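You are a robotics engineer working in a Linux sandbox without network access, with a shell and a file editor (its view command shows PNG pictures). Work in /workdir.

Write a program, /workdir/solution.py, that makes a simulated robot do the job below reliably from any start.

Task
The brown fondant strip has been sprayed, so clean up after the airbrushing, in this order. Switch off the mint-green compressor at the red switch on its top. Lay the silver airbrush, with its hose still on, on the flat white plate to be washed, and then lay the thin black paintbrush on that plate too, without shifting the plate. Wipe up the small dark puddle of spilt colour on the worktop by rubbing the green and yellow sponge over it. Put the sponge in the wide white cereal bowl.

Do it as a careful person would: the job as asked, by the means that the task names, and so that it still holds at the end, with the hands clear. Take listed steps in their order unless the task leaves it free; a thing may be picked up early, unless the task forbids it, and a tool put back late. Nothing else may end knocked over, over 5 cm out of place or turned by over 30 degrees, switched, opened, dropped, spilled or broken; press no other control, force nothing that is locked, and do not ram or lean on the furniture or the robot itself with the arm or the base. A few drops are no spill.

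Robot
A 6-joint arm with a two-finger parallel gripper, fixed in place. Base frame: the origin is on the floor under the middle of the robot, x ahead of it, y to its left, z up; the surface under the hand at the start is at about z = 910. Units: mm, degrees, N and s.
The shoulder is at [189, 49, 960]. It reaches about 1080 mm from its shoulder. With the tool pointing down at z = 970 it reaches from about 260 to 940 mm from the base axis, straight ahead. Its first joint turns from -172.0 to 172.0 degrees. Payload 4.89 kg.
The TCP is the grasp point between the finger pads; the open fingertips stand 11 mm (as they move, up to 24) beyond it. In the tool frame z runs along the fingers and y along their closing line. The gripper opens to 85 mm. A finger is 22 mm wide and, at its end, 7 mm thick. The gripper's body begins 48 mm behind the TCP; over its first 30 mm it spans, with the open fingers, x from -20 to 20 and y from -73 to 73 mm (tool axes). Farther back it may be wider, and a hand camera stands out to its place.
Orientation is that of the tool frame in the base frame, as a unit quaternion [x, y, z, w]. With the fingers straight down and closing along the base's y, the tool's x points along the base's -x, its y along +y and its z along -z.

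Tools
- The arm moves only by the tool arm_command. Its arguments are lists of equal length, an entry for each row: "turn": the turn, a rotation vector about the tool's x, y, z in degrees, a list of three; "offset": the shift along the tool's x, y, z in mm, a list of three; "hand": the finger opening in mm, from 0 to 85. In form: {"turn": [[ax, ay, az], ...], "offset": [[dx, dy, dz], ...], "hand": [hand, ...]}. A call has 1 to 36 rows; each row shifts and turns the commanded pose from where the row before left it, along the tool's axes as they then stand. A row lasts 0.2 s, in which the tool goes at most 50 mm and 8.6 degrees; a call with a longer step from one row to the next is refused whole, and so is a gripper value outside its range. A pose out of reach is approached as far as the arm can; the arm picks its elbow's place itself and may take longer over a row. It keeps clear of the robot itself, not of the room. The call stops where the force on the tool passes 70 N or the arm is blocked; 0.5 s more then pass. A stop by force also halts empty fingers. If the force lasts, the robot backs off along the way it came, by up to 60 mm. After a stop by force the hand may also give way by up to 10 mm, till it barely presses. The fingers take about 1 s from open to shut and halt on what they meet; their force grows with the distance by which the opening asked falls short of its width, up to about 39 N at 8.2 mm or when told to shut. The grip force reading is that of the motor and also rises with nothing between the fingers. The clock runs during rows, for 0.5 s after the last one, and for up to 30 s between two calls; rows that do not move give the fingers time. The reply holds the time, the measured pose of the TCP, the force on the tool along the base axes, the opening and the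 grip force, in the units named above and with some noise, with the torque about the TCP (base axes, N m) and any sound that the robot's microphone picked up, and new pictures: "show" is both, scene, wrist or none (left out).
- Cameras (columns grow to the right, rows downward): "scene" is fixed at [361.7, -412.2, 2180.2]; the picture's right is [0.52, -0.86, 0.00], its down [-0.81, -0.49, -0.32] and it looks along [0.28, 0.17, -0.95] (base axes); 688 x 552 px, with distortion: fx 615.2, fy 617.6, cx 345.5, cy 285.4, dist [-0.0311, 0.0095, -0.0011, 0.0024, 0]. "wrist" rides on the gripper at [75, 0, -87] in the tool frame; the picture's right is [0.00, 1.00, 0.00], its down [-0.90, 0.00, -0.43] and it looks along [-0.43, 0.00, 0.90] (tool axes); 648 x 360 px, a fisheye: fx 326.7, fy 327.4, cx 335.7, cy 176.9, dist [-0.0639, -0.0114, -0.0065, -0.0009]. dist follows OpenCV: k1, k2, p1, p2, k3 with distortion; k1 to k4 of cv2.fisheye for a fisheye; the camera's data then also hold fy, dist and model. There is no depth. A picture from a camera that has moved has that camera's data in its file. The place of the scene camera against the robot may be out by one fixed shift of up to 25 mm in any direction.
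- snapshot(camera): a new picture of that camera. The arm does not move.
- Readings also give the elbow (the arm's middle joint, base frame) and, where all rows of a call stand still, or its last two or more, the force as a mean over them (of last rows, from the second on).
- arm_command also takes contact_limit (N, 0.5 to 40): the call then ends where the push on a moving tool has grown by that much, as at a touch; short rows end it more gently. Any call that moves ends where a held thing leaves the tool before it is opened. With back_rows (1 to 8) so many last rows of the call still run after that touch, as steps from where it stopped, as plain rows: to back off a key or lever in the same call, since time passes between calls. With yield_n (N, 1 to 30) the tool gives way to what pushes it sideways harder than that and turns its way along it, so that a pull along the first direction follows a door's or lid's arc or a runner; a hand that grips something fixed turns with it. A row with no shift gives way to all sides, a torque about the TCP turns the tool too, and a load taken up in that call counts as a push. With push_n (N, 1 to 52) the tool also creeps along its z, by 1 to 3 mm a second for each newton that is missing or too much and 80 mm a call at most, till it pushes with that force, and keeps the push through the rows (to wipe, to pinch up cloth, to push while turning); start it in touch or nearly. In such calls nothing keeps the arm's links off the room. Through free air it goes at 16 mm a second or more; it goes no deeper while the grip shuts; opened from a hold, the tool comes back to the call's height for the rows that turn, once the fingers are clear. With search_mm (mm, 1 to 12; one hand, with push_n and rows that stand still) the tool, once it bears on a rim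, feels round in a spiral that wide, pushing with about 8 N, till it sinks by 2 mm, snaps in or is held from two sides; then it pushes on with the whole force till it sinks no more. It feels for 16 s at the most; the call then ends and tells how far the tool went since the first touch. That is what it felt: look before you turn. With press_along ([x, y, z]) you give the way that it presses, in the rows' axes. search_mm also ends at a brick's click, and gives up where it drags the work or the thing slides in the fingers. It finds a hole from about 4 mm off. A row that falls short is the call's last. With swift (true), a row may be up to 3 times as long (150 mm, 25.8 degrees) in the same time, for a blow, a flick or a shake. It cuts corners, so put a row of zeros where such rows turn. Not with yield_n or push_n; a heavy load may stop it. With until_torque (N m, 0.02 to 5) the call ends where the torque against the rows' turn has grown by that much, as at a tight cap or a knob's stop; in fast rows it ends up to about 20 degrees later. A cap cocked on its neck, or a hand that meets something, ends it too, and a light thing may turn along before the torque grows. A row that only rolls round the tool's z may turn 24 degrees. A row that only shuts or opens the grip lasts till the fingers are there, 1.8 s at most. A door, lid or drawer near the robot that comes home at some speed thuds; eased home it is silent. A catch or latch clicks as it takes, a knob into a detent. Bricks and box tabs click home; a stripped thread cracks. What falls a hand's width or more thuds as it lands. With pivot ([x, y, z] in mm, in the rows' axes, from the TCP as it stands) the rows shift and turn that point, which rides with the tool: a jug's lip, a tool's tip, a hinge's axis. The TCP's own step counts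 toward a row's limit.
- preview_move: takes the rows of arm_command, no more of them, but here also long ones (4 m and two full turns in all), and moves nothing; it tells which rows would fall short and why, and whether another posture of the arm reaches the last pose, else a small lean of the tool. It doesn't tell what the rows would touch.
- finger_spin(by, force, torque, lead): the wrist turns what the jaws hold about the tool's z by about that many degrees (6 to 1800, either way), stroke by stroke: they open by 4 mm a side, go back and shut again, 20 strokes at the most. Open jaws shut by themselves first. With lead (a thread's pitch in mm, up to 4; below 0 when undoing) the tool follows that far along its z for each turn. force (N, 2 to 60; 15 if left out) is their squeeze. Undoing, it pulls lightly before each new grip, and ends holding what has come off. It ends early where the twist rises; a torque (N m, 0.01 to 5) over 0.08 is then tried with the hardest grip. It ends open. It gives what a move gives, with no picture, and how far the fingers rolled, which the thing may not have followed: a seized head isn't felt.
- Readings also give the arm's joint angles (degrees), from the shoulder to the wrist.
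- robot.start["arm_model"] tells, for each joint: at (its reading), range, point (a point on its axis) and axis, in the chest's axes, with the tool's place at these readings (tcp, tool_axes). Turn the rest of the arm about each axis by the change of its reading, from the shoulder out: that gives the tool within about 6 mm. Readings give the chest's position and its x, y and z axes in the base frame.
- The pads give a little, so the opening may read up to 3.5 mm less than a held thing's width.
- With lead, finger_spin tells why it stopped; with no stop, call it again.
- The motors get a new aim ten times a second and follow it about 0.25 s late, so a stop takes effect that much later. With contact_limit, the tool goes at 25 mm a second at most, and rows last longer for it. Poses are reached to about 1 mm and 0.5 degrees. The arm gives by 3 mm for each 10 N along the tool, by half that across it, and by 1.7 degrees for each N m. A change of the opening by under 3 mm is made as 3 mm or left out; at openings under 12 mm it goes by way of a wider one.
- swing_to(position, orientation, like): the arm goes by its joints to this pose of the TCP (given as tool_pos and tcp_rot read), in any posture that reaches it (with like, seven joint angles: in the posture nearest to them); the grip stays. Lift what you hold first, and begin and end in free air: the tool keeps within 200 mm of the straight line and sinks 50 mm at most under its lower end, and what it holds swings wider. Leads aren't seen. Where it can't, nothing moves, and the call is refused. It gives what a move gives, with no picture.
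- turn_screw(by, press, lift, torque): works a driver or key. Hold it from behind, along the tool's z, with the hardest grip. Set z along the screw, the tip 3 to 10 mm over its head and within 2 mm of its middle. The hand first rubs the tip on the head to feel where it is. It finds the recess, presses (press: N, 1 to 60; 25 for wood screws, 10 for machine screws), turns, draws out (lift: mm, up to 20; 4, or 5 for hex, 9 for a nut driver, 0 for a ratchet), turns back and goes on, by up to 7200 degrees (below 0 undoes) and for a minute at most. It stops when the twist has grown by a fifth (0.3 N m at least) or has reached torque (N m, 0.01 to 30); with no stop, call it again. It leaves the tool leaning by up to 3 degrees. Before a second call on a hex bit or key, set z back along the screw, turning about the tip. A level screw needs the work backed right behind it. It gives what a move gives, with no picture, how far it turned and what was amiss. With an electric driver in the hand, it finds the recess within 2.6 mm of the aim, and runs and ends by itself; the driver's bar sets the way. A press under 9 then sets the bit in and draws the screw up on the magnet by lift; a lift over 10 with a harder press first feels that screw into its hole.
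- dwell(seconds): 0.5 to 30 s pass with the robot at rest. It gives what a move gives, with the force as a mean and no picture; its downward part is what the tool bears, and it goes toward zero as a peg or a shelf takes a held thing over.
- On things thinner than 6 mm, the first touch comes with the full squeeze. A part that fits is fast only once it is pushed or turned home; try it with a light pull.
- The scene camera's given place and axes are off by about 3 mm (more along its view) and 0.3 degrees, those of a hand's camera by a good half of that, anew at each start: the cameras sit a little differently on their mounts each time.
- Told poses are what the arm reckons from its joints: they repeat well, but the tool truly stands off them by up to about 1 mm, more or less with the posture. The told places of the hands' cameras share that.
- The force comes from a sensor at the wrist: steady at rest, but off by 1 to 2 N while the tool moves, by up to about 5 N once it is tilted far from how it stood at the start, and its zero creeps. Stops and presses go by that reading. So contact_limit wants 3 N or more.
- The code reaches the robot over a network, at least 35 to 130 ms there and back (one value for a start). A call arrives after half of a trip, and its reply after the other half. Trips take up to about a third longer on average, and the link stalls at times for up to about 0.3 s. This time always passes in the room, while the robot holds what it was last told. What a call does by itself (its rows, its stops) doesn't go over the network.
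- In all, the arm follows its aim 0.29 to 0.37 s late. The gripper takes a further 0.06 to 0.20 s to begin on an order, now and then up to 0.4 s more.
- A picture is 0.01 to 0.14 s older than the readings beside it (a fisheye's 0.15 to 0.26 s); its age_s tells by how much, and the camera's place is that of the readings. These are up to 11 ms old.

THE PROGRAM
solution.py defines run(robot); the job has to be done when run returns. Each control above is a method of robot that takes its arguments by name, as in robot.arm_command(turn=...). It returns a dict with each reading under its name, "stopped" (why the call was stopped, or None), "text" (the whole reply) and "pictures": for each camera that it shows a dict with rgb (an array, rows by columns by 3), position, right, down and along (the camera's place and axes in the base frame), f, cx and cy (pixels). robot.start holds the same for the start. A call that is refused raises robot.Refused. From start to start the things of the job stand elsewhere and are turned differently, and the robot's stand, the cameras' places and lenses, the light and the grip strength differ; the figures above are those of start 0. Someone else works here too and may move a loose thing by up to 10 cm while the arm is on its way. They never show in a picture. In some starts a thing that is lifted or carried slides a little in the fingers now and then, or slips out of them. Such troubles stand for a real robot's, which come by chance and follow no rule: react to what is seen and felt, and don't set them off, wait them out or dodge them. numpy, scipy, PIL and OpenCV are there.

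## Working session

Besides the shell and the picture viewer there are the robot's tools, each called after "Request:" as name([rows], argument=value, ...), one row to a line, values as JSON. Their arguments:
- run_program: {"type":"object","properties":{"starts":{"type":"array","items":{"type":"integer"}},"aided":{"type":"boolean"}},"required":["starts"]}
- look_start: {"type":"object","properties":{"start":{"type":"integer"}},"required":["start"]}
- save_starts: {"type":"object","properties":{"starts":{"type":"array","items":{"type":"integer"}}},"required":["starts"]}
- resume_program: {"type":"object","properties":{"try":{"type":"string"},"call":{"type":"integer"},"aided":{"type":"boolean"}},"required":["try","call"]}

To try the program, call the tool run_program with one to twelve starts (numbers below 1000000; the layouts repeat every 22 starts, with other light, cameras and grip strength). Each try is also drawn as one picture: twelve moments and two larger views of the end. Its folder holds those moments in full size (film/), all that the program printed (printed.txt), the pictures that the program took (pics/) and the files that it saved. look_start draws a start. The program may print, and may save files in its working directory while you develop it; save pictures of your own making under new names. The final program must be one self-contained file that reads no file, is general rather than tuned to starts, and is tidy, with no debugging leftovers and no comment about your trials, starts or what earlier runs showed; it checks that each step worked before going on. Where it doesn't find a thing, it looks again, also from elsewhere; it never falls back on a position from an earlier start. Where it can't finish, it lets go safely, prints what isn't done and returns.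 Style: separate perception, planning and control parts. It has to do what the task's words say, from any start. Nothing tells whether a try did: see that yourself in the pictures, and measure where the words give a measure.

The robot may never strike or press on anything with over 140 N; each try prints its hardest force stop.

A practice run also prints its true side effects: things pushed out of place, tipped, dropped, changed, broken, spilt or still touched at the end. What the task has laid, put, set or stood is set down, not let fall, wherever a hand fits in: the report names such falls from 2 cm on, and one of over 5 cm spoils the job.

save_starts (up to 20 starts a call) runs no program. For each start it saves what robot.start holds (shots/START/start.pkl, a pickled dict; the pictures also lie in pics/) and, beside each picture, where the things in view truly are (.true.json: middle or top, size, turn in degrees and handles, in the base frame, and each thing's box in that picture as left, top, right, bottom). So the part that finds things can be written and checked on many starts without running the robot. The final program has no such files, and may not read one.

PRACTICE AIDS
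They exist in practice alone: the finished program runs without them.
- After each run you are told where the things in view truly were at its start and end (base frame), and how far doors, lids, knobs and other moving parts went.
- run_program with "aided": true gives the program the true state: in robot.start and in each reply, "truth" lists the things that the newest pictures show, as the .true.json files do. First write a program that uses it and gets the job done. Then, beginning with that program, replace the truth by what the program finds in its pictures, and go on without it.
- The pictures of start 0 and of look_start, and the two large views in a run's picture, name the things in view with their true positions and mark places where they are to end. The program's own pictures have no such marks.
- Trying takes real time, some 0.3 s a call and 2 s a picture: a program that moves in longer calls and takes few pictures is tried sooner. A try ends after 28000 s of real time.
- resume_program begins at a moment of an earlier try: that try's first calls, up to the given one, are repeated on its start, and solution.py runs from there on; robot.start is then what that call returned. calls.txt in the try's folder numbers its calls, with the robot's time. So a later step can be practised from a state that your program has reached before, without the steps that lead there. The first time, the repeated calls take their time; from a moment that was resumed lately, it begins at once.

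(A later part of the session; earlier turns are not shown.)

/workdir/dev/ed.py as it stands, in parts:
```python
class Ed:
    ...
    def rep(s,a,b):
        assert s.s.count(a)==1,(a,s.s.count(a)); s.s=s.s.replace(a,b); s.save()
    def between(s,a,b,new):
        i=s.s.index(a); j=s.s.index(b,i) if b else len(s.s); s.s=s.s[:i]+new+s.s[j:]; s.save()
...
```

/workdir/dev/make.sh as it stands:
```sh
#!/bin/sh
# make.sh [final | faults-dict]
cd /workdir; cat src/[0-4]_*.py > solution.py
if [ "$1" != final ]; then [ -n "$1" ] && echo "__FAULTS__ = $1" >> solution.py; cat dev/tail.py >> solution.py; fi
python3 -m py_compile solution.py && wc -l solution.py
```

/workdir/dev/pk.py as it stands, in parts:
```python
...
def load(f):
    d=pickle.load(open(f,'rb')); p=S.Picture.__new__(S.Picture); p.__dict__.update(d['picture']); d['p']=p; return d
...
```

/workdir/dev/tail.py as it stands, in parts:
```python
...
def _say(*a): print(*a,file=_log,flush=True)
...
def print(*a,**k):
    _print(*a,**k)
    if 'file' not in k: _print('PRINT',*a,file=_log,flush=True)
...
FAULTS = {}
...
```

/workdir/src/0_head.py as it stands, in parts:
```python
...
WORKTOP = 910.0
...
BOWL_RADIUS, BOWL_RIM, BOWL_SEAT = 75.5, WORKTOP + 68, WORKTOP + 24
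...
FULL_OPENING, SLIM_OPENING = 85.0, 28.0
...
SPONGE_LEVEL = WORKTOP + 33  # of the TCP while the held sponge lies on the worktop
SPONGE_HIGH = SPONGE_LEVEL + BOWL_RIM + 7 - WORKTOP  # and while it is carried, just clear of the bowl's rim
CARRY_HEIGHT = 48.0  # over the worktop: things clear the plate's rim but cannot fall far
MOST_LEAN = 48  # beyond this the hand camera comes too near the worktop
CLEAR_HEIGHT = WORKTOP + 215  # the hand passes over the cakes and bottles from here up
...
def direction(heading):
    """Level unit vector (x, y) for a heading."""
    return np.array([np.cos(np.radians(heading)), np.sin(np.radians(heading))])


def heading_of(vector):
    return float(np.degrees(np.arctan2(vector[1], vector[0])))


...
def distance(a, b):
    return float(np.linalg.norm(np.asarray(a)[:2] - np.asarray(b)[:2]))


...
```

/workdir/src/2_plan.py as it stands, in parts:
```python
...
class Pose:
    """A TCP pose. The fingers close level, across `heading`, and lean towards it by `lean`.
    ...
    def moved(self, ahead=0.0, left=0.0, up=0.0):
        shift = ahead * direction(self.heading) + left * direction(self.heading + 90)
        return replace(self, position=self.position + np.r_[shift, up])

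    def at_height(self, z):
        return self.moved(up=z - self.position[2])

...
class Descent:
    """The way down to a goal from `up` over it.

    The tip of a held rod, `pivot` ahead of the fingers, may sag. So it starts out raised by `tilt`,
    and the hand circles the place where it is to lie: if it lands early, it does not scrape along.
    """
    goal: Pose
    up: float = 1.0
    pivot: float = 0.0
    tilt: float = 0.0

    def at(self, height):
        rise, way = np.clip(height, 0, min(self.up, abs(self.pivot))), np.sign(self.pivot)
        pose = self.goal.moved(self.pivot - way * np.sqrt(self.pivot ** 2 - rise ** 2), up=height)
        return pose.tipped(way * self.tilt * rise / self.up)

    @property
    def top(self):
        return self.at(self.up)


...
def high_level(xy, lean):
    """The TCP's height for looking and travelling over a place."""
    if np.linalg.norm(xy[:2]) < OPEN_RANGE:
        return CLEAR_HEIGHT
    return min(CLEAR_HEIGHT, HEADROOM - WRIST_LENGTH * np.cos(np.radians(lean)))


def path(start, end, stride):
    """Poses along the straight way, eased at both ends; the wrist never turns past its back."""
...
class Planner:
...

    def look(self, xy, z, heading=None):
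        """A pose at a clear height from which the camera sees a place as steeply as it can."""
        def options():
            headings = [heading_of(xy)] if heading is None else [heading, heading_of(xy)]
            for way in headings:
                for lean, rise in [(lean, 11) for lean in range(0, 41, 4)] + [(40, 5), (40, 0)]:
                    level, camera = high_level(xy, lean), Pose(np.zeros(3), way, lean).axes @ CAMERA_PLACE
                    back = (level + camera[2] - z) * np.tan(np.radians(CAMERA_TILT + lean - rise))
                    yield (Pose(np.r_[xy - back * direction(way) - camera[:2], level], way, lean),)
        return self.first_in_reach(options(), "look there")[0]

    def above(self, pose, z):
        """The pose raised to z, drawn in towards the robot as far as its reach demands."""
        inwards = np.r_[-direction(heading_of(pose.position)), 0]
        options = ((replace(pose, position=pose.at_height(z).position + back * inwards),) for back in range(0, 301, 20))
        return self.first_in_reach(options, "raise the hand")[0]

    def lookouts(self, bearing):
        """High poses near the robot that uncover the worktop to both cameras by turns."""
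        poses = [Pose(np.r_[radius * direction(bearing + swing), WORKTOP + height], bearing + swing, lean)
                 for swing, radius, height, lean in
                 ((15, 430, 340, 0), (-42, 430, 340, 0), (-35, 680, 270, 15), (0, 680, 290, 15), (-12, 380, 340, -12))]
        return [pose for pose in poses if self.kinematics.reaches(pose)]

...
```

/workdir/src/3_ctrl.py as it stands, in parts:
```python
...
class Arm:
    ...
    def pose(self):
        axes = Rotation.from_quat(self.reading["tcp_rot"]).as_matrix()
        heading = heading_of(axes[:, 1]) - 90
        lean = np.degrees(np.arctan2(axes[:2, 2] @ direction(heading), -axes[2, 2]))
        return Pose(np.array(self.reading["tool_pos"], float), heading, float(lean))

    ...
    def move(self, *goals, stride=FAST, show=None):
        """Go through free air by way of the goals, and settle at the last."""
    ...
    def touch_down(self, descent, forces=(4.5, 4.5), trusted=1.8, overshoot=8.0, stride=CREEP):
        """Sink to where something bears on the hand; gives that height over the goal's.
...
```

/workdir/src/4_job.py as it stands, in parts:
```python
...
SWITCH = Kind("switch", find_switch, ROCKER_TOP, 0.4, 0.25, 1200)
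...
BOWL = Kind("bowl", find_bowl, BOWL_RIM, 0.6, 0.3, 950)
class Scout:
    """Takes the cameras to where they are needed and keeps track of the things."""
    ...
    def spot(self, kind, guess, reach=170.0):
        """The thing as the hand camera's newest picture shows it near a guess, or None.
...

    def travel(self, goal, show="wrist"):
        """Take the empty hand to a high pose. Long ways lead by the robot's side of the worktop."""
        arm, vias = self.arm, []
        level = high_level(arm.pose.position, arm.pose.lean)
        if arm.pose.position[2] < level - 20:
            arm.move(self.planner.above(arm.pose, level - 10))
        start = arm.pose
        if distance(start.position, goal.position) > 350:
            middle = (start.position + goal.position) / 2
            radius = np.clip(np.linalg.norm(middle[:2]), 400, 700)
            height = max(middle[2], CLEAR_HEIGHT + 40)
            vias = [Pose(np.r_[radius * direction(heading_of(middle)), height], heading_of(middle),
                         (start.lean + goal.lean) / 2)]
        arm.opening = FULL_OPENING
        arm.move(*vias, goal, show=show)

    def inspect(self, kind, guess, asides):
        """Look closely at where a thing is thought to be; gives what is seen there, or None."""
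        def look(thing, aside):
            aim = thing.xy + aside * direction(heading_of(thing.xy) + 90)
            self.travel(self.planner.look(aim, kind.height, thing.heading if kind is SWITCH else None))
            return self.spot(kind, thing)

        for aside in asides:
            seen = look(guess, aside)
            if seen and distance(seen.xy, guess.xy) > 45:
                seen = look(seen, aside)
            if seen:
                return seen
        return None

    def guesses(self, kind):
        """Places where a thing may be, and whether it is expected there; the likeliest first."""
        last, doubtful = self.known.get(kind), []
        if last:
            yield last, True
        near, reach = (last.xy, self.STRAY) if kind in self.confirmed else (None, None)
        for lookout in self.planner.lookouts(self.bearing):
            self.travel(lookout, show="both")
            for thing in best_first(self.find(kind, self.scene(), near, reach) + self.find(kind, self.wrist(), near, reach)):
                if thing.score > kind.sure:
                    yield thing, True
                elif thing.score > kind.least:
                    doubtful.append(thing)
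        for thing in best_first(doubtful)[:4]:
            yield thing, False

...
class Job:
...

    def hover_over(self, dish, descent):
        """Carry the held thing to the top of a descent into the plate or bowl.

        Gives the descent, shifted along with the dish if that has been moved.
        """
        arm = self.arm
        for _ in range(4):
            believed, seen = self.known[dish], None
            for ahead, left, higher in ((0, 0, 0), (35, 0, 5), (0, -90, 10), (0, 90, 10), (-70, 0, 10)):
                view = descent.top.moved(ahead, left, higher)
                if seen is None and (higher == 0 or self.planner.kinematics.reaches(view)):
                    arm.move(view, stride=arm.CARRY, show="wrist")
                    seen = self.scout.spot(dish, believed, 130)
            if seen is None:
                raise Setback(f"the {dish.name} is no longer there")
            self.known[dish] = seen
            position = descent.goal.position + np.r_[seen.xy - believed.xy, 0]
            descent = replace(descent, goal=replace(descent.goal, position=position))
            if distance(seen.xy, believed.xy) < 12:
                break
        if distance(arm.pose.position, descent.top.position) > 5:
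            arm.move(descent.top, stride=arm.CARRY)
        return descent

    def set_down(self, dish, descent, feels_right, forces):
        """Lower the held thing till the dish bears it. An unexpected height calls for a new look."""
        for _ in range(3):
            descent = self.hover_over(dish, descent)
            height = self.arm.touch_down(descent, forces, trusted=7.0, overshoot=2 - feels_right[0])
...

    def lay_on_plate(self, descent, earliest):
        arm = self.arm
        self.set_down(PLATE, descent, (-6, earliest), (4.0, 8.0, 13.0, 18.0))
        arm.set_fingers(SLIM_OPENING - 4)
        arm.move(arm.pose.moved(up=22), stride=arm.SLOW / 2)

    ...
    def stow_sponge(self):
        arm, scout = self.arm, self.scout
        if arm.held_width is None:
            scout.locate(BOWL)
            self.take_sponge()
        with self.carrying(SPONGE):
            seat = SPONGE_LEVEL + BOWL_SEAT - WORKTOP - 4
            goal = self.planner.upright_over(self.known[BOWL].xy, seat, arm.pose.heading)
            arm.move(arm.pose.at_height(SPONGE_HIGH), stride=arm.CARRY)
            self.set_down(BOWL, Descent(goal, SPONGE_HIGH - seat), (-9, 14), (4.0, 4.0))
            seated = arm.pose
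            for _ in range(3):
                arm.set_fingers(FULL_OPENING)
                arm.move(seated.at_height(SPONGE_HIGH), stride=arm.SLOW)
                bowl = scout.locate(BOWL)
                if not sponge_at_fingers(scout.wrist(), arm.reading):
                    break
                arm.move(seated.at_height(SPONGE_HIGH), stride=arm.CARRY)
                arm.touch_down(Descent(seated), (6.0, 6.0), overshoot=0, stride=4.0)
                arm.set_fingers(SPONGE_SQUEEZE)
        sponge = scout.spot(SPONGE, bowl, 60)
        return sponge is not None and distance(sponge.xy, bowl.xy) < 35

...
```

```bash
cd /workdir; grep -n "" runs/026_start5/log.txt | cut -c1-170 | tail -60; echo; grep -n "" runs/026_start13/log.txt | cut -c1-170 | sed -n 10,60p
```

```text
40:82.3 #17 find paintbrush W {'rests_on': 910.0} [([426, -590], 26, 0.99), ([428, -589], 27, 0.98), ([428, -589], 27, 0.98)] err -1.9 -1.5 -0.8
41:   STALE paintbrush [  8. 100.]
42:   grip Grip(along=0, floor=910.0, may_feel=True) [[0.0, 0.0, 0.0, 0.0, 0.0, 0.0], [0.0, 0.0, 0.0, 0.0, 0.0, 0.0]]
43:86.5 #18 find paintbrush W {'rests_on': 910.0} [([420, -592], 28, 0.95), ([420, -592], 28, 0.95), ([420, -591], 28, 0.94)] err -7.5 -0.2 1.5
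44:   grip Grip(along=0, floor=910.0, may_feel=True) [[0.0, 0.0, 0.0, 0.0, 0.0, 0.0], [0.0, 0.0, 0.0, 0.0, 0.0, 0.0]]
45:93.3 #19 find paintbrush W {'rests_on': 910.0} [([427, -590], 27, 1.04), ([427, -590], 27, 1.04), ([427, -590], 27, 1.01)] err -1.2 -1.8 -0.2
46:   grip Grip(along=0, floor=910.0, may_feel=True) [[0.0, 0.0, 0.0, 0.0, 0.0, 0.0], [0.0, 0.0, 0.0, 0.0, 0.0, 0.0]]
47:97.0 #20 find paintbrush W {'rests_on': 910.0} [([426, -591], 26, 1.0), ([426, -591], 26, 1.0), ([425, -592], 26, 0.99)] err -2.3 -1.9 -0.5
48:100.3 cmd {'contact_limit': 4.5} [426.7, -590.3, 933.5] lean 0 F [-0.5, 0.0, 0.7] open 28.0 0.2 ['stopped in row 13: the force on the tool changed b']
49:   touch 0.4
50:103.1 cmd  [426.8, -590.1, 934.5] lean 0 F [-0.3, -0.7, 0.1] open 8.8 44.8 
51:104.0 cmd  [426.8, -590.2, 934.5] lean 0 F [-0.3, -0.7, 0.1] open 8.8 44.4 
52:105.2 cmd  [426.8, -590.1, 934.5] lean 0 F [0.1, -0.7, 0.1] open 8.8 28.0 
53:106.1 cmd  [426.8, -590.2, 934.5] lean 0 F [0.0, -0.8, 0.1] open 8.8 28.0 
54:   TRUTH 108.4 fine paintbrush [ 428. -590.  962.] 26.0 1 tcp [426.7, -589.9, 982.1]
55:   TRUTH 115.5 fine paintbrush [ 802. -263.  963.] 179.0 0 tcp [803.1, -262.9, 983.1]
56:115.5 #21 find plate W  [([803, -284], 0, 0.45)] err 1.3 -0.2 0.0
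57:   TRUTH 120.7 fine paintbrush [ 803. -262.  927.] 179.0 1 tcp [803.8, -261.7, 947.3]
58:120.7 cmd {'contact_limit': 4.0} [803.8, -261.7, 947.3] lean 1 F [-0.3, -0.9, 0.4] open 8.8 27.7 ['stopped in row 23: the force on the tool changed b']
59:   touch 4.3
60:122.2 cmd  [803.9, -261.7, 947.3] lean 0 F [-0.2, -0.3, -0.6] open 23.7 0.0 
61:127.9 #22 find plate W  [([802, -284], 0, 0.78)] err 0.2 -0.1 0.0
62:127.9 #23 find paintbrush W {'rests_on': 925.7120534087304} [([802, -263], -180, 1.02), ([802, -263], -180, 1.02), ([802, -263], -180, 1.02)] err 0.8 0.6 1.0
63:133.7 #24 find puddle S  [([461, -246], 100, 0.99)] 
64:133.7 #25 find puddle W  [] 
65:138.2 #26 find puddle W  [([459, -251], 99, 0.8)] 
66:142.7 #27 find bowl W  [([521, 164], 0, 0.96)] err -0.2 -0.1 0.0
67:   STALE bowl [75. 66.]
68:145.5 #28 find sponge S  [([393, -135], 83, 0.94), ([393, -135], 83, 0.47)] err 5.5 -2.1 0.0
69:145.5 #29 find sponge W  [([391, -141], 82, 0.93), ([391, -141], 82, 0.46)] err -0.7 -0.7 0.0
70:148.8 #30 find sponge W {'rests_on': 910.0} [([390, -140], 83, 0.89), ([390, -140], 83, 0.45)] err -0.4 -0.5 0.0
71:   STALE sponge [ 99. -17.]
72:152.6 #31 find sponge W {'rests_on': 910.0} [([390, -142], 83, 0.87), ([393, -142], 81, 0.37)] err -1.8 -0.3 0.0
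73:154.5 #32 find sponge W {'rests_on': 910.0} [([391, -142], 82, 0.87), ([391, -142], 82, 0.43)] err -1.5 -1.0 0.0
74:157.7 #33 find sponge W {'rests_on': 910.0} [([391, -142], 83, 0.83), ([391, -142], 83, 0.41)] err -2.4 -0.9 0.0
75:160.8 cmd {'contact_limit': 6.0} [391.1, -141.7, 943.4] lean 0 F [0.0, -0.8, -0.3] open 85.1 0.1 
76:   touch 0.4
77:162.7 cmd  [391.3, -141.8, 945.0] lean 0 F [0.1, -0.1, 4.5] open 47.7 6.3 
78:163.6 cmd  [391.3, -141.9, 944.9] lean 0 F [0.2, -0.1, 4.4] open 47.7 6.1 
79:   TRUTH 167.9 sponge [ 458. -249.  930.] None None tcp [457.7, -251.0, 954.0]
80:   TRUTH 170.1 sponge [ 460. -250.  926.] None None tcp [459.1, -251.9, 946.8]
81:170.1 cmd {'contact_limit': 3.5} [459.1, -251.9, 946.8] lean 0 F [-0.4, 0.3, 2.6] open 47.7 5.7 ['stopped in row 8: the force on the tool changed by']
82:   touch -0.2
83:   TRUTH 178.0 sponge [ 456. -250.  925.] None None tcp [458.2, -251.5, 940.1]
84:178.0 cmd {'push_n': 7} [458.2, -251.5, 940.1] lean 0 F [-4.2, -0.7, 7.5] open 48.0 7.2 
85:   TRUTH 182.4 sponge [ 592. -181.  992.] None None tcp [592.9, -182.7, 1015.5]
86:182.4 #34 find puddle W {'least_area': 120} [] 
87:   TRUTH 183.5 sponge [ 593. -181.  995.] None None tcp [593.2, -182.8, 1018.5]
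88:   TRUTH 189.0 sponge [593. 231. 995.] None None tcp [593.2, 230.0, 1018.4]
89:189.0 #35 find bowl W  [([522, 162], 0, 0.37)] err 1.5 -2.2 0.0
90:   TRUTH 191.8 sponge [522. 164. 994.] None None tcp [522.6, 162.2, 1017.9]
91:191.8 #36 find bowl W  [([522, 163], 0, 0.56)] err 0.7 -1.3 0.0
92:   TRUTH 199.0 sponge [521. 164. 943.] None None tcp [521.9, 163.0, 960.1]
93:199.0 cmd {'contact_limit': 4.0} [521.9, 163.0, 960.1] lean 0 F [-0.5, -0.3, 2.1] open 47.2 5.2 ['stopped in row 33: the force on the tool changed b']
94:   touch -2.9
95:   TRUTH 200.7 sponge [521. 164. 951.] None None tcp [521.8, 163.0, 960.0]
96:200.7 cmd  [521.8, 163.0, 960.0] lean 0 F [-0.4, -0.1, -1.2] open 85.1 0.2 
97:208.6 #37 find bowl W  [([520, 164], 0, 0.98)] err -0.7 -0.3 0.0
98:208.6 #38 find sponge W {'rests_on': 934.0} [([521, 164], 117, 0.88), ([521, 164], 117, 0.44)] err -0.0 0.1 0.0
99:PRINT All done.

10:18.3 cmd {'contact_limit': 4.5} [772.7, 693.6, 1024.0] lean 32 F [0.7, 2.3, 1.1] open 0.0 25.4 ['heard: click', 'stopped in row 11: the force on the tool changed b']
11:   glow 1.0426291227340698
12:28.0 #9 find plate W  [([890, 272], 0, 0.82)] err 0.5 -0.3 0.0
13:   STALE plate [ 57. -82.]
14:31.0 #10 find airbrush W {'rests_on': 923.3996126000109} [([1056, 130], -22, 0.76), ([1054, 130], -22, 0.75), ([1067, 127], 157, 0.39)] err -3.5 -0.6 -1.1
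15:   grip Grip(along=23, floor=911.6624665847368, may_feel=False) [[0.0, 0.0, 0.03999999910593033, 0.07000000029802322, 0.07000000029802322, 0.07000000029802322], [0.0, 
16:34.9 #11 find airbrush W {'rests_on': 925.8024665847367} [([1048, 139], -21, 0.79), ([1054, 136], 158, 0.43), ([1075, 128], -21, 0.38)] err -13.9 4.3 0.4
17:   grip Grip(along=23, floor=912.9856272955972, may_feel=False) [[0.0, 0.029999999329447746, 0.10000000149011612, 0.11999999731779099, 0.11999999731779099, 0.119999997
18:39.3 #12 find airbrush W {'rests_on': 927.5856272955972} [([1043, 142], -20, 0.69), ([1028, 142], -14, 0.53), ([1033, 125], -48, 0.45)] err -19.4 5.6 1.9
19:43.1 cmd {'contact_limit': 4.5} [1064.3, 132.6, 944.3] lean 36 F [2.1, 1.1, -1.5] open 27.5 0.1 ['stopped in row 12: the force on the tool changed b']
20:44.3 cmd {'contact_limit': 4.5} [1063.5, 132.7, 944.6] lean 36 F [2.2, 1.0, -1.7] open 27.5 0.0 ['stopped in row 2: the force on the tool changed by']
21:   touch 4.3
22:47.2 cmd  [1063.4, 132.6, 947.8] lean 36 F [2.6, 0.8, 2.1] open 0.0 25.0 
23:48.1 cmd  [1063.4, 132.6, 947.8] lean 36 F [2.7, 0.7, 1.9] open 0.0 24.7 
24:PRINT lay_airbrush: the fingers closed to 0.0 mm without a hold
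25:49.7 cmd  [1063.5, 132.9, 946.0] lean 36 F [2.3, 0.6, -1.5] open 27.9 0.0 
26:54.8 #13 find plate W  [([889, 272], 0, 0.73)] err 0.3 0.4 0.0
27:56.8 #14 find plate W  [([890, 272], 0, 0.88)] err 0.7 0.1 0.0
28:59.5 #15 find airbrush W {'rests_on': 910.0} [([1064, 134], -22, 0.81), ([1062, 134], -22, 0.78), ([1062, 134], -109, 0.39)] err 4.1 3.9 -1.1
29:   grip Grip(along=23, floor=910.0, may_feel=True) [[0.0, 0.0, 0.0, 0.009999999776482582, 0.05000000074505806, 0.07000000029802322], [0.0, 0.0, 0.0, 0.0, 0.0, 0.0]]
30:63.3 #16 find airbrush W {'rests_on': 910.0} [([1063, 134], -22, 0.78), ([1063, 134], -22, 0.78), ([1052, 136], 160, 0.45)] err 3.8 3.4 -0.3
31:   grip Grip(along=23, floor=910.0, may_feel=True) [[0.0, 0.0, 0.0, 0.0, 0.07000000029802322, 0.12999999523162842], [0.0, 0.0, 0.0, 0.0, 0.0, 0.0]]
32:67.8 #17 find airbrush W {'rests_on': 910.0} [([1064, 134], -22, 0.73), ([1050, 136], -18, 0.45), ([1053, 136], 160, 0.44)] err 3.9 4.4 -0.8
33:72.2 cmd {'contact_limit': 4.5} [1078.3, 127.8, 935.5] lean 40 F [3.3, 1.5, -1.5] open 27.9 0.0 ['stopped in row 15: the force on the tool changed b']
34:   touch 0.7
35:75.1 cmd  [1078.3, 127.6, 936.3] lean 40 F [3.3, 1.6, -1.9] open 10.3 35.1 
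36:76.1 cmd  [1078.3, 127.5, 936.3] lean 40 F [3.0, 1.3, -1.6] open 10.3 35.7 
37:77.2 cmd  [1078.3, 127.5, 936.3] lean 40 F [3.0, 1.4, -1.8] open 10.3 34.5 
38:78.1 cmd  [1078.3, 127.5, 936.3] lean 40 F [2.6, 1.0, -1.9] open 10.3 34.9 
39:   TRUTH 82.7 airbrush [983. 165. 985.] -20.0 92 tcp [996.2, 173.7, 1001.7]
40:   TRUTH 85.6 airbrush [895. 234. 970.] 11.0 92 tcp [902.0, 248.4, 986.7]
41:85.6 #18 find plate W  [([890, 273], 0, 0.53)] err 1.5 1.4 0.0
42:   TRUTH 91.2 airbrush [904. 239. 927.] 12.0 90 tcp [905.2, 250.5, 946.4]
43:91.2 cmd {'contact_limit': 4.0} [905.2, 250.5, 946.4] lean 40 F [1.4, 2.5, -0.2] open 10.3 34.7 ['stopped in row 25: the force on the tool changed b']
44:   touch 2.0
45:92.8 cmd  [905.2, 250.6, 946.5] lean 40 F [2.3, 2.7, -0.6] open 23.5 0.0 
46:100.1 #19 find plate W  [([890, 272], 0, 0.86)] err 0.9 0.2 0.0
47:100.1 #20 find airbrush W {'rests_on': 923.8000000000001} [([890, 243], 27, 0.7), ([928, 170], 115, 0.42), ([890, 241], -59, 0.4)] err 3.4 3.5 0.7
48:106.4 #21 find paintbrush W {'rests_on': 910.0} [([868, -290], -157, 1.05), ([868, -291], -157, 1.05), ([868, -291], -157, 1.04)] err -0.1 0.3 0.0
49:   STALE paintbrush [100.   1.]
50:   grip Grip(along=0, floor=910.0, may_feel=True) [[0.0, 0.0, 0.0, 0.0, 0.0, 0.0], [0.0, 0.0, 0.0, 0.0, 0.0, 0.0]]
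51:109.9 #22 find paintbrush W {'rests_on': 910.0} [([897, -279], 24, 0.72), ([879, -287], -156, 0.72), ([879, -288], 24, 0.71)] err 31.4 -1.8 0.5
52:   grip Grip(along=0, floor=910.0, may_feel=True) [[0.0, 0.0, 0.0, 0.0, 0.0, 0.0], [0.0, 0.0, 0.0, 0.0, 0.0, 0.0]]
53:112.1 #23 find paintbrush W {'rests_on': 910.0} [([870, -290], -157, 1.03), ([870, -290], -157, 1.02), ([870, -290], -156, 0.98)] err -1.4 0.7 0.0
54:   grip Grip(along=0, floor=910.0, may_feel=True) [[0.0, 0.0, 0.0, 0.0, 0.0, 0.0], [0.0, 0.0, 0.0, 0.0, 0.0, 0.0]]
55:114.0 #24 find paintbrush W {'rests_on': 910.0} [([870, -290], -157, 1.03), ([870, -290], -157, 1.03), ([869, -291], -157, 0.8)] err -2.1 0.9 0.2
56:   grip Grip(along=0, floor=910.0, may_feel=True) [[0.0, 0.0, 0.0, 0.0, 0.0, 0.0], [0.0, 0.0, 0.0, 0.0, 0.0, 0.0]]
57:118.1 #25 find paintbrush W {'rests_on': 910.0} [([869, -289], -157, 0.97), ([869, -290], -157, 0.96), ([869, -289], -157, 0.96)] err -1.7 -0.2 0.0
58:121.6 cmd {'contact_limit': 4.5} [868.3, -290.1, 934.6] lean 5 F [0.7, 0.7, 0.8] open 27.9 0.1 ['stopped in row 13: the force on the tool changed b']
59:   touch 0.6
60:124.5 cmd  [868.6, -290.3, 935.9] lean 5 F [0.5, 0.7, 0.3] open 8.8 34.8 
```

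```bash
cd /workdir; python3 - <<'E'
import json,glob,numpy as np
f=sorted(glob.glob('shots/5/pics/*.true.json'))
print(f)
t=json.load(open(f[0]))
L=t if isinstance(t,list) else t.get('things',t)
for x in L: print({k:v for k,v in x.items() if k!='box'})
E
```

```text
['shots/5/pics/000_scene.true.json', 'shots/5/pics/000_wrist.true.json']
{'name': 'compressor switch', 'centre': [1051.0, 44.0, 996.0], 'handles': [[1061.0, 44.0, 998.0]], 'moves': 'turns', 'axis': [0.0, 1.0, 0.0], 'pivot': [1051.0, 44.0, 994.0], 'now': 24.0, 'shut_open': [0.0, 24.0]}
{'name': 'airbrush', 'centre': [841.0, -572.0, 916.0], 'size': [147.0, 20.0, 64.0], 'yaw': -81.0, 'tilt': 87, 'foot_top_z': [900.0, 932.0]}
{'name': 'side plate', 'centre': [803.0, -283.0, 920.0], 'size': [200.0, 197.0, 20.0], 'yaw': 162.0, 'tilt': 0, 'foot_top_z': [910.0, 930.0]}
{'name': 'fine paintbrush', 'centre': [427.0, -588.0, 914.0], 'size': [170.0, 9.0, 9.0], 'yaw': 27.0, 'tilt': 0, 'foot_top_z': [910.0, 919.0]}
{'name': 'sponge', 'centre': [390.0, -140.0, 926.0], 'corners': [[426.0, -100.0, 913.0], [366.0, -92.0, 913.0], [354.0, -180.0, 927.0], [414.0, -188.0, 913.0]], 'top_z': 942.0}
{'name': 'small bowl', 'top': [521.0, 164.0, 918.0], 'size': [54.0, 54.0], 'yaw': -82.0}
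{'name': 'cereal bowl', 'centre': [521.0, 164.0, 944.0], 'size': [150.0, 148.0, 68.0], 'yaw': -82.0, 'tilt': 0, 'foot_top_z': [910.0, 978.0]}
```

```bash
cd /workdir; ls runs/026_start5 runs/026_start5/film | head -80; cat dev/pk.py; cat dev/ed.py
```

```text
runs/026_start5:
calls.txt
f001.pkl
f002.pkl
f003.pkl
f004.pkl
f005.pkl
f006.pkl
f007.pkl
f008.pkl
f009.pkl
f010.pkl
f011.pkl
f012.pkl
f013.pkl
f014.pkl
f015.pkl
f016.pkl
f017.pkl
f018.pkl
f019.pkl
f020.pkl
f021.pkl
f022.pkl
f023.pkl
f024.pkl
f025.pkl
f026.pkl
f027.pkl
f028.pkl
f029.pkl
f030.pkl
f031.pkl
f032.pkl
f033.pkl
f034.pkl
f035.pkl
f036.pkl
f037.pkl
f038.pkl
film
film.png
log.txt
pics
printed.txt
solution.py

runs/026_start5/film:
00_0s.png
01_14s.png
02_33s.png
03_48s.png
04_60s.png
05_82s.png
06_100s.png
07_122s.png
08_143s.png
09_155s.png
10_189s.png
11_211s.png
import sys,pickle,cv2,numpy as np
# usage: pk.py out cols scale pkl...  -> montage of pictures with hidden parts tinted and finds marked
sys.path.insert(0,'/workdir')
src=''.join(open(f'/workdir/src/{f}').read() for f in ('0_head.py','1_perc.py','2_plan.py'))
import types
S=types.ModuleType('S'); sys.modules['S']=S; exec(src,S.__dict__)
def load(f):
    d=pickle.load(open(f,'rb')); p=S.Picture.__new__(S.Picture); p.__dict__.update(d['picture']); d['p']=p; return d
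if __name__=='__main__':
    out,cols,sc=sys.argv[1],int(sys.argv[2]),float(sys.argv[3]); ims=[]
    for f in sys.argv[4:]:
        d=load(f); p=d['p']; im=p.rgb[...,::-1].copy()
        cs,_=cv2.findContours(255-p.clear,cv2.RETR_LIST,cv2.CHAIN_APPROX_SIMPLE); cv2.drawContours(im,cs,-1,(255,0,255),1)
        z={'switch':998,'plate':930,'bowl':978,'sponge':939}.get(d['kind'],914)
        for r in d['res'][:3]:
            q=p.project(np.array([np.r_[r['xy'],z]]))[0]; cv2.circle(im,tuple(q.astype(int).tolist()),3,(0,255,255),1); cv2.putText(im,'%.2f'%r['score'],tuple((q+6).astype(int).tolist()),0,.4,(0,255,255),1)
        if d['near'] is not None:
            q=p.project(np.array([np.r_[d['near'],z]]))[0]; cv2.drawMarker(im,tuple(q.astype(int).tolist()),(0,0,255),0,6,1)
        cv2.putText(im,f.split('runs/')[-1]+' '+d['kind'],(5,14),0,.45,(255,255,255),1)
        ims.append(cv2.resize(im,None,fx=sc,fy=sc,interpolation=cv2.INTER_CUBIC if sc>1 else cv2.INTER_AREA))
    H=max(i.shape[0] for i in ims); W=max(i.shape[1] for i in ims); rows=-(-len(ims)//cols); M=np.zeros((H*rows,W*cols,3),np.uint8)
    for k,i in enumerate(ims): M[k//cols*H:k//cols*H+i.shape[0],k%cols*W:k%cols*W+i.shape[1]]=i
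    cv2.imwrite(out,M)
class Ed:
    def __init__(s,f): s.f='/workdir/src/'+f; s.s=open(s.f).read()
    def rep(s,a,b):
        assert s.s.count(a)==1,(a,s.s.count(a)); s.s=s.s.replace(a,b); s.save()
    def between(s,a,b,new):
        i=s.s.index(a); j=s.s.index(b,i) if b else len(s.s); s.s=s.s[:i]+new+s.s[j:]; s.save()
    def save(s): open(s.f,'w').write(s.s)
```

```bash
cd /workdir; python3 - <<'E'
import cv2,numpy as np
a=cv2.imread('runs/026_start5/film/10_189s.png'); b=cv2.imread('shots/5/pics/000_scene.png')
print(a.shape,b.shape)
h=552; a=cv2.resize(a,None,fx=h/a.shape[0],fy=h/a.shape[0])
cv2.imwrite('view/a.png',np.hstack([a,b]))
E
```

```text
(400, 640, 3) (552, 688, 3)
```

View /workdir/view/a.png

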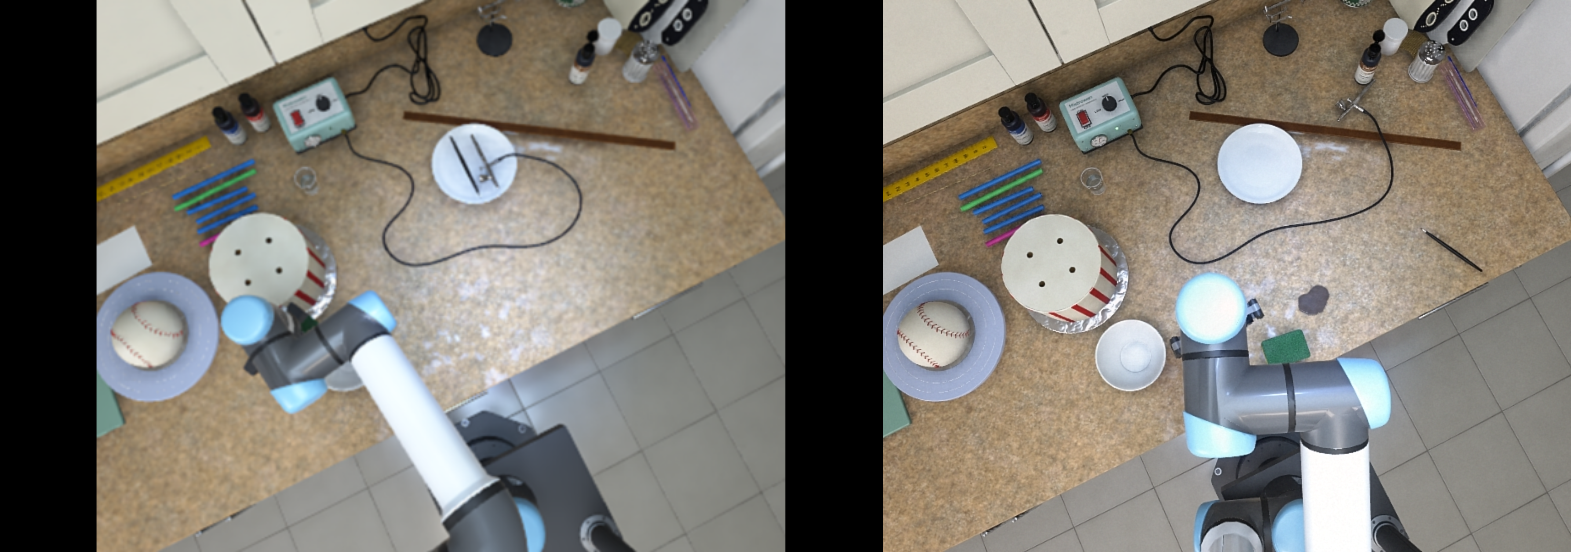

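```bash
cd /workdir; python3 - <<'E'
import sys; sys.path.insert(0,'dev')
from ed import Ed
h=Ed('0_head.py')
h.rep('''SPONGE_HIGH = SPONGE_LEVEL + BOWL_RIM + 7 - WORKTOP  # and while it is carried, just clear of the bowl's rim
''','''SPONGE_HIGH = BOWL_RIM + 53  # and while it is carried, a finger's width clear of the bowl's rim
''')
j=Ed('4_job.py')
j.between('    def travel(self','    def guesses(','''    def travel(self, goal, show="wrist"):
        """Take the hand to a high pose. Long ways lead by the robot's side of the worktop."""
        arm, vias = self.arm, []
        stride = arm.CARRY if arm.held_width else arm.FAST
        level = high_level(arm.pose.position, arm.pose.lean)
        if arm.pose.position[2] < level - 20:
            arm.move(self.planner.above(arm.pose, level - 10), stride=stride)
        start = arm.pose
        if distance(start.position, goal.position) > 350:
            middle = (start.position + goal.position) / 2
            radius = np.clip(np.linalg.norm(middle[:2]), 400, 700)
            height = max(middle[2], CLEAR_HEIGHT + 40)
            vias = [Pose(np.r_[radius * direction(heading_of(middle)), height], heading_of(middle),
                         (start.lean + goal.lean) / 2)]
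        if not arm.held_width:
            arm.opening = FULL_OPENING
        arm.move(*vias, goal, stride=stride, show=show)

    def inspect(self, kind, guess, asides):
        """Look closely at where a thing is thought to be; gives what is seen there, or None."""
        def look(thing, aside):
            heading = thing.heading if kind is SWITCH else heading_of(thing.xy)
            if self.arm.held_width:
                heading = self.arm.pose.heading
            self.travel(self.planner.look(thing.xy + aside * direction(heading + 90), kind.height, heading))
            return self.spot(kind, thing)

        for aside in asides:
            seen = look(guess, aside)
            if seen and distance(seen.xy, guess.xy) > 45:
                seen = look(seen, aside)
            if seen:
                return seen
        return None

''')
j.between('    def hover_over(','    def lay_on_plate(','''    def hover_over(self, dish, descent):
        """Carry the held thing to the top of a descent into the plate or bowl.

        Gives the descent, shifted along with the dish if that has been moved.
        """
        arm, scout = self.arm, self.scout
        for _ in range(4):
            believed = self.known[dish]
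            arm.move(*self.planner.approach(arm.pose, descent), stride=arm.CARRY, show="wrist")
            seen = scout.spot(dish, believed, 130) or scout.inspect(dish, believed, (-110, 110)) or believed
            self.known[dish] = seen
            position = descent.goal.position + np.r_[seen.xy - believed.xy, 0]
            descent = replace(descent, goal=replace(descent.goal, position=position))
            if distance(seen.xy, believed.xy) < 12:
                break
        if np.linalg.norm(arm.pose.position - descent.top.position) > 6:
            arm.move(*self.planner.approach(arm.pose, descent), stride=arm.CARRY)
        return descent

    def set_down(self, dish, descent, feels_right, forces):
        """Lower the held thing till the dish bears it. An unexpected height calls for a new look."""
        for _ in range(3):
            descent = self.hover_over(dish, descent)
            height = self.arm.touch_down(descent, forces, trusted=7.0, overshoot=2 - feels_right[0])
            if feels_right[0] < height < feels_right[1]:
                return

''')
j.rep('''            arm.move(arm.pose.at_height(SPONGE_HIGH), stride=arm.CARRY)
            self.set_down(BOWL, Descent(goal, SPONGE_HIGH - seat), (-9, 14), (4.0, 4.0))
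''','''            self.set_down(BOWL, Descent(goal, SPONGE_HIGH - 10 - seat, hop=10), (-9, 14), (4.0, 4.0))
''')
p=Ed('2_plan.py')
p.rep('''    """The way down to a goal from `up` over it.

''','''    """The way down to a goal from `up` over it; the way to there leads higher by `hop`.

''')
p.rep('''    tilt: float = 0.0

    def at(''','''    tilt: float = 0.0
    hop: float = 0.0

    def at(''')
p.rep('''    def look(self, xy, z, heading=None):
        """A pose at a clear height from which the camera sees a place as steeply as it can."""
        def options():
            headings = [heading_of(xy)] if heading is None else [heading, heading_of(xy)]
            for way in headings:
''','''    def look(self, xy, z, heading):
        """A pose at a clear height from which the camera sees a place as steeply as it can."""
        def options():
            for way in (heading, heading_of(xy)):
''')
p.rep('''    def lookouts(self, bearing):''','''    def approach(self, start, descent):
        """Poses that lead to the top of a descent; from high up, they come down only over it."""
        top = descent.top
        if start.position[2] > top.position[2] + 50:
            return self.above(top, min(start.position[2], high_level(top.position, top.lean))), top
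        level = top.position[2] + descent.hop
        return (start.at_height(level), top.at_height(level), top) if descent.hop else (top,)

    def lookouts(self, bearing):''')
E
grep -n "planner.look(" src/*.py
cat >> dev/tail.py <<'E'
_sp=Scout.spot
def _s(self,kind,guess,reach=170.):
    r=_sp(self,kind,guess,reach); todo=FAULTS.get('blind '+kind.name)
    if todo and self.arm.held_width and reach==130 and todo.pop(0): _say('   BLIND',kind.name); return None
    return r
Scout.spot=_s
E
sh dev/make.sh "{'stale bowl':[60],'blind plate':[1,1],'blind bowl':[1]}"
```

```text
src/4_job.py:117:            self.travel(self.planner.look(thing.xy + aside * direction(heading + 90), kind.height, heading))
1593 solution.py
```

Request:
run_program(starts=[8,5,13,0,16,7], aided=true)

```text
start 8: the program ran to its end; ended at 269 s after 86 calls; force stops 0; side effects: none; picture: runs/027_start8/film.png
truly, at the start (base frame, mm): compressor switch middle [1051.0, 44.0, 996.0], turned to 24.0 degrees (shut 0.0, open 24.0); airbrush middle [841.0, -572.0, 916.0], turned -81.0 degrees; side plate middle [774.0, -349.0, 920.0], turned 178.0 degrees; fine paintbrush middle [412.0, -552.0, 914.0], turned -27.0 degrees; sponge middle [460.0, -111.0, 926.0]; small bowl top [488.0, 117.0, 918.0], turned -60.0 degrees
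truly, at the end (base frame, mm): compressor switch middle [1051.0, 44.0, 996.0], turned to -0.0 degrees (shut 0.0, open 24.0); airbrush middle [767.0, -384.0, 926.0], turned -21.0 degrees; side plate middle [774.0, -349.0, 920.0], turned 178.0 degrees; fine paintbrush middle [774.0, -328.0, 927.0], turned -6.0 degrees; sponge middle [488.0, 117.0, 950.0]; cereal bowl middle [488.0, 117.0, 944.0], turned -60.0 degrees; striped cake middle [745.0, 220.0, 991.0], turned -90.0 degrees
truly, parts that move: compressor switch turns from 0 (shut) to 24 (open) degrees: 24 at the start, -0 to 24 on the way, -0 at the end; pressure dial turns from 0 (shut) to 180 (open) degrees: 90 at the start, 90 to 90 on the way, 90 at the end; red colour flip lid turns from 0 (shut) to 165 (open) degrees: -0 at the start, -0 to -0 on the way, -0 at the end; blue colour flip lid turns from 0 (shut) to 165 (open) degrees: -0 at the start, -0 to -0 on the way, -0 at the end; brown colour flip lid turns from 0 (shut) to 165 (open) degrees: 104 at the start, 104 to 104 on the way, 104 at the end; airbrush trigger slides from 0 (shut) to 4 (open) mm: -0 at the start, -0 to -0 on the way, -0 at the end; stock cupboard drawer slides from 0 (shut) to 475 (open) mm: 0 at the start, 0 to 0 on the way, 0 at the end; case lid turns from 0 (shut) to 115 (open) degrees: -0 at the start, -0 to -0 on the way, -0 at the end
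lay_airbrush: it slipped out of the fingers
wipe: it slipped out of the fingers
All done.

start 5: the program ran to its end; ended at 223 s after 71 calls; force stops 0; side effects: none; picture: runs/027_start5/film.png
truly, at the start (base frame, mm): compressor switch middle [1051.0, 44.0, 996.0], turned to 24.0 degrees (shut 0.0, open 24.0); airbrush middle [841.0, -572.0, 916.0], turned -81.0 degrees; side plate middle [803.0, -283.0, 920.0], turned 162.0 degrees; fine paintbrush middle [427.0, -588.0, 914.0], turned 27.0 degrees; sponge middle [390.0, -140.0, 926.0]; small bowl top [521.0, 164.0, 918.0], turned -82.0 degrees; cereal bowl middle [521.0, 164.0, 944.0], turned -82.0 degrees
truly, at the end (base frame, mm): compressor switch middle [1051.0, 44.0, 996.0], turned to -0.0 degrees (shut 0.0, open 24.0); airbrush middle [791.0, -316.0, 926.0], turned -25.0 degrees; side plate middle [802.0, -283.0, 920.0], turned 162.0 degrees; fine paintbrush middle [804.0, -259.0, 928.0], turned 170.0 degrees; sponge middle [521.0, 164.0, 950.0]; small bowl top [521.0, 164.0, 918.0], turned -82.0 degrees; cereal bowl middle [521.0, 164.0, 944.0], turned -82.0 degrees; striped cake middle [745.0, 220.0, 991.0], turned -90.0 degrees
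truly, parts that move: compressor switch turns from 0 (shut) to 24 (open) degrees: 24 at the start, -0 to 24 on the way, -0 at the end; pressure dial turns from 0 (shut) to 180 (open) degrees: 90 at the start, 90 to 90 on the way, 90 at the end; red colour flip lid turns from 0 (shut) to 165 (open) degrees: -0 at the start, -0 to -0 on the way, -0 at the end; blue colour flip lid turns from 0 (shut) to 165 (open) degrees: -0 at the start, -0 to -0 on the way, -0 at the end; airbrush trigger slides from 0 (shut) to 4 (open) mm: -0 at the start, -0 to -0 on the way, -0 at the end; brown colour flip lid turns from 0 (shut) to 165 (open) degrees: 104 at the start, 104 to 104 on the way, 104 at the end; stock cupboard drawer slides from 0 (shut) to 475 (open) mm: 0 at the start, 0 to 0 on the way, 0 at the end; case lid turns from 0 (shut) to 115 (open) degrees: -0 at the start, -0 to -0 on the way, -0 at the end
All done.

start 13: the program ran to its end; ended at 266 s after 84 calls; force stops 0; side effects: none; picture: runs/027_start13/film.png
truly, at the start (base frame, mm): compressor switch middle [783.0, 704.0, 996.0], turned to 24.0 degrees (shut 0.0, open 24.0); airbrush middle [1070.0, 119.0, 916.0], turned -36.0 degrees; side plate middle [889.0, 272.0, 921.0], turned 22.0 degrees; fine paintbrush middle [868.0, -290.0, 914.0], turned -157.0 degrees; sponge middle [549.0, 206.0, 926.0]; small bowl top [234.0, 371.0, 918.0], turned 64.0 degrees
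truly, at the end (base frame, mm): compressor switch middle [782.0, 703.0, 996.0], turned to -0.0 degrees (shut 0.0, open 24.0); airbrush middle [900.0, 237.0, 927.0], turned 14.0 degrees; side plate middle [886.0, 269.0, 920.0], turned 22.0 degrees; fine paintbrush middle [874.0, 287.0, 927.0], turned -152.0 degrees; sponge middle [233.0, 350.0, 951.0]; small bowl top [235.0, 352.0, 918.0], turned 59.0 degrees; cereal bowl middle [235.0, 352.0, 944.0], turned 59.0 degrees; striped cake middle [442.0, 612.0, 991.0], turned -45.0 degrees
truly, parts that move: compressor switch turns from 0 (shut) to 24 (open) degrees: 24 at the start, -0 to 24 on the way, -0 at the end; pressure dial turns from 0 (shut) to 180 (open) degrees: 90 at the start, 90 to 90 on the way, 90 at the end; red colour flip lid turns from 0 (shut) to 165 (open) degrees: -0 at the start, -0 to -0 on the way, -0 at the end; blue colour flip lid turns from 0 (shut) to 165 (open) degrees: -0 at the start, -0 to -0 on the way, -0 at the end; brown colour flip lid turns from 0 (shut) to 165 (open) degrees: 104 at the start, 104 to 104 on the way, 104 at the end; airbrush trigger slides from 0 (shut) to 4 (open) mm: -0 at the start, -0 to -0 on the way, -0 at the end; stock cupboard drawer slides from 0 (shut) to 475 (open) mm: 0 at the start, 0 to 0 on the way, 0 at the end; case lid turns from 0 (shut) to 115 (open) degrees: -0 at the start, -0 to -0 on the way, -0 at the end
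stow_sponge: the arm fell short of its goal
All done.

start 0: the program ran to its end; ended at 209 s after 67 calls; force stops 0; side effects: none; picture: runs/027_start0/film.png
truly, at the start (base frame, mm): compressor switch middle [1051.0, -56.0, 996.0], turned to 24.0 degrees (shut 0.0, open 24.0); airbrush middle [841.0, -672.0, 916.0], turned -81.0 degrees; side plate middle [719.0, -374.0, 920.0], turned -178.0 degrees; fine paintbrush middle [497.0, -529.0, 914.0], turned 117.0 degrees; sponge middle [482.0, -230.0, 926.0]; small bowl top [435.0, 133.0, 918.0], turned -33.0 degrees
truly, at the end (base frame, mm): compressor switch middle [1051.0, -56.0, 996.0], turned to -0.0 degrees (shut 0.0, open 24.0); airbrush middle [712.0, -410.0, 926.0], turned -11.0 degrees; side plate middle [716.0, -377.0, 920.0], turned 179.0 degrees; fine paintbrush middle [714.0, -352.0, 928.0], turned -176.0 degrees; sponge middle [435.0, 133.0, 950.0]; small bowl top [435.0, 133.0, 918.0], turned -33.0 degrees; cereal bowl middle [435.0, 133.0, 944.0], turned -33.0 degrees; striped cake middle [745.0, 120.0, 991.0], turned -90.0 degrees
truly, parts that move: compressor switch turns from 0 (shut) to 24 (open) degrees: 24 at the start, -0 to 24 on the way, -0 at the end; pressure dial turns from 0 (shut) to 180 (open) degrees: 90 at the start, 90 to 90 on the way, 90 at the end; red colour flip lid turns from 0 (shut) to 165 (open) degrees: -0 at the start, -0 to -0 on the way, -0 at the end; blue colour flip lid turns from 0 (shut) to 165 (open) degrees: -0 at the start, -0 to -0 on the way, -0 at the end; brown colour flip lid turns from 0 (shut) to 165 (open) degrees: 104 at the start, 104 to 104 on the way, 104 at the end; airbrush trigger slides from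 0 (shut) to 4 (open) mm: -0 at the start, -0 to -0 on the way, -0 at the end; stock cupboard drawer slides from 0 (shut) to 475 (open) mm: 0 at the start, 0 to 0 on the way, 0 at the end; top tool unit drawer slides from 0 (shut) to 475 (open) mm: 0 at the start, 0 to 0 on the way, 0 at the end
All done.

start 16: the program ran to its end; ended at 210 s after 67 calls; force stops 0; side effects: none; picture: runs/027_start16/film.png
truly, at the start (base frame, mm): compressor switch middle [1051.0, 44.0, 996.0], turned to 24.0 degrees (shut 0.0, open 24.0); airbrush middle [841.0, -573.0, 916.0], turned -81.0 degrees; side plate middle [845.0, -290.0, 920.0], turned 52.0 degrees; fine paintbrush middle [510.0, -594.0, 914.0], turned 116.0 degrees; sponge middle [362.0, 22.0, 926.0]; small bowl top [464.0, 228.0, 918.0], turned -36.0 degrees; cereal bowl middle [464.0, 228.0, 944.0], turned -36.0 degrees
truly, at the end (base frame, mm): compressor switch middle [1051.0, 44.0, 996.0], turned to -0.0 degrees (shut 0.0, open 24.0); airbrush middle [829.0, -322.0, 927.0], turned -33.0 degrees; side plate middle [844.0, -290.0, 920.0], turned 52.0 degrees; fine paintbrush middle [849.0, -269.0, 927.0], turned 162.0 degrees; sponge middle [464.0, 228.0, 950.0]; small bowl top [464.0, 228.0, 918.0], turned -36.0 degrees; cereal bowl middle [464.0, 228.0, 944.0], turned -36.0 degrees; striped cake middle [745.0, 220.0, 991.0], turned -90.0 degrees
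truly, parts that move: compressor switch turns from 0 (shut) to 24 (open) degrees: 24 at the start, -0 to 24 on the way, -0 at the end; pressure dial turns from 0 (shut) to 180 (open) degrees: 90 at the start, 90 to 90 on the way, 90 at the end; red colour flip lid turns from 0 (shut) to 165 (open) degrees: -0 at the start, -0 to -0 on the way, -0 at the end; blue colour flip lid turns from 0 (shut) to 165 (open) degrees: -0 at the start, -0 to -0 on the way, -0 at the end; airbrush trigger slides from 0 (shut) to 4 (open) mm: -0 at the start, -0 to -0 on the way, -0 at the end; brown colour flip lid turns from 0 (shut) to 165 (open) degrees: 104 at the start, 104 to 104 on the way, 104 at the end; case lid turns from 0 (shut) to 115 (open) degrees: -0 at the start, -0 to -0 on the way, -0 at the end; turntable plate turns from 0 (shut) to 360 (open) degrees: 0 at the start, 0 to 0 on the way, 0 at the end
All done.

start 7: the program ran to its end; ended at 226 s after 77 calls; force stops 0; side effects: none; picture: runs/027_start7/film.png
truly, at the start (base frame, mm): compressor switch middle [783.0, 704.0, 996.0], turned to 24.0 degrees (shut 0.0, open 24.0); airbrush middle [1070.0, 120.0, 916.0], turned -36.0 degrees; side plate middle [852.0, 241.0, 920.0], turned -125.0 degrees; fine paintbrush middle [723.0, -191.0, 914.0], turned 106.0 degrees; sponge middle [425.0, 270.0, 926.0]; small bowl top [232.0, 361.0, 918.0], turned -102.0 degrees; cereal bowl middle [232.0, 361.0, 944.0], turned -102.0 degrees
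truly, at the end (base frame, mm): compressor switch middle [782.0, 704.0, 996.0], turned to -0.0 degrees (shut 0.0, open 24.0); airbrush middle [869.0, 209.0, 926.0], turned 24.0 degrees; side plate middle [852.0, 241.0, 920.0], turned -125.0 degrees; fine paintbrush middle [838.0, 256.0, 927.0], turned -141.0 degrees; sponge middle [240.0, 335.0, 952.0]; small bowl top [235.0, 346.0, 918.0], turned -108.0 degrees; cereal bowl middle [235.0, 346.0, 944.0], turned -108.0 degrees; striped cake middle [442.0, 612.0, 991.0], turned -45.0 degrees; top tool unit drawer middle [457.0, 337.0, 780.0], slid to 0.0 (shut 0.0, open 475.0)
truly, parts that move: compressor switch turns from 0 (shut) to 24 (open) degrees: 24 at the start, -0 to 24 on the way, -0 at the end; pressure dial turns from 0 (shut) to 180 (open) degrees: 90 at the start, 90 to 90 on the way, 90 at the end; red colour flip lid turns from 0 (shut) to 165 (open) degrees: -0 at the start, -0 to -0 on the way, -0 at the end; blue colour flip lid turns from 0 (shut) to 165 (open) degrees: -0 at the start, -0 to -0 on the way, -0 at the end; brown colour flip lid turns from 0 (shut) to 165 (open) degrees: 104 at the start, 104 to 104 on the way, 104 at the end; airbrush trigger slides from 0 (shut) to 4 (open) mm: -0 at the start, -0 to -0 on the way, -0 at the end; stock cupboard drawer slides from 0 (shut) to 475 (open) mm: 0 at the start, 0 to 0 on the way, 0 at the end; top tool unit drawer slides from 0 (shut) to 475 (open) mm: 0 at the start, 0 to 0 on the way, 0 at the end
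stow_sponge: the arm fell short of its goal
stow_sponge: the arm fell short of its goal
stow_sponge: the arm fell short of its goal
stow_sponge: the arm fell short of its goal
stow_sponge: the arm fell short of its goal
stow_sponge: the arm fell short of its goal
stow_sponge: the arm fell short of its goal
Not done: put the sponge in the bowl
```

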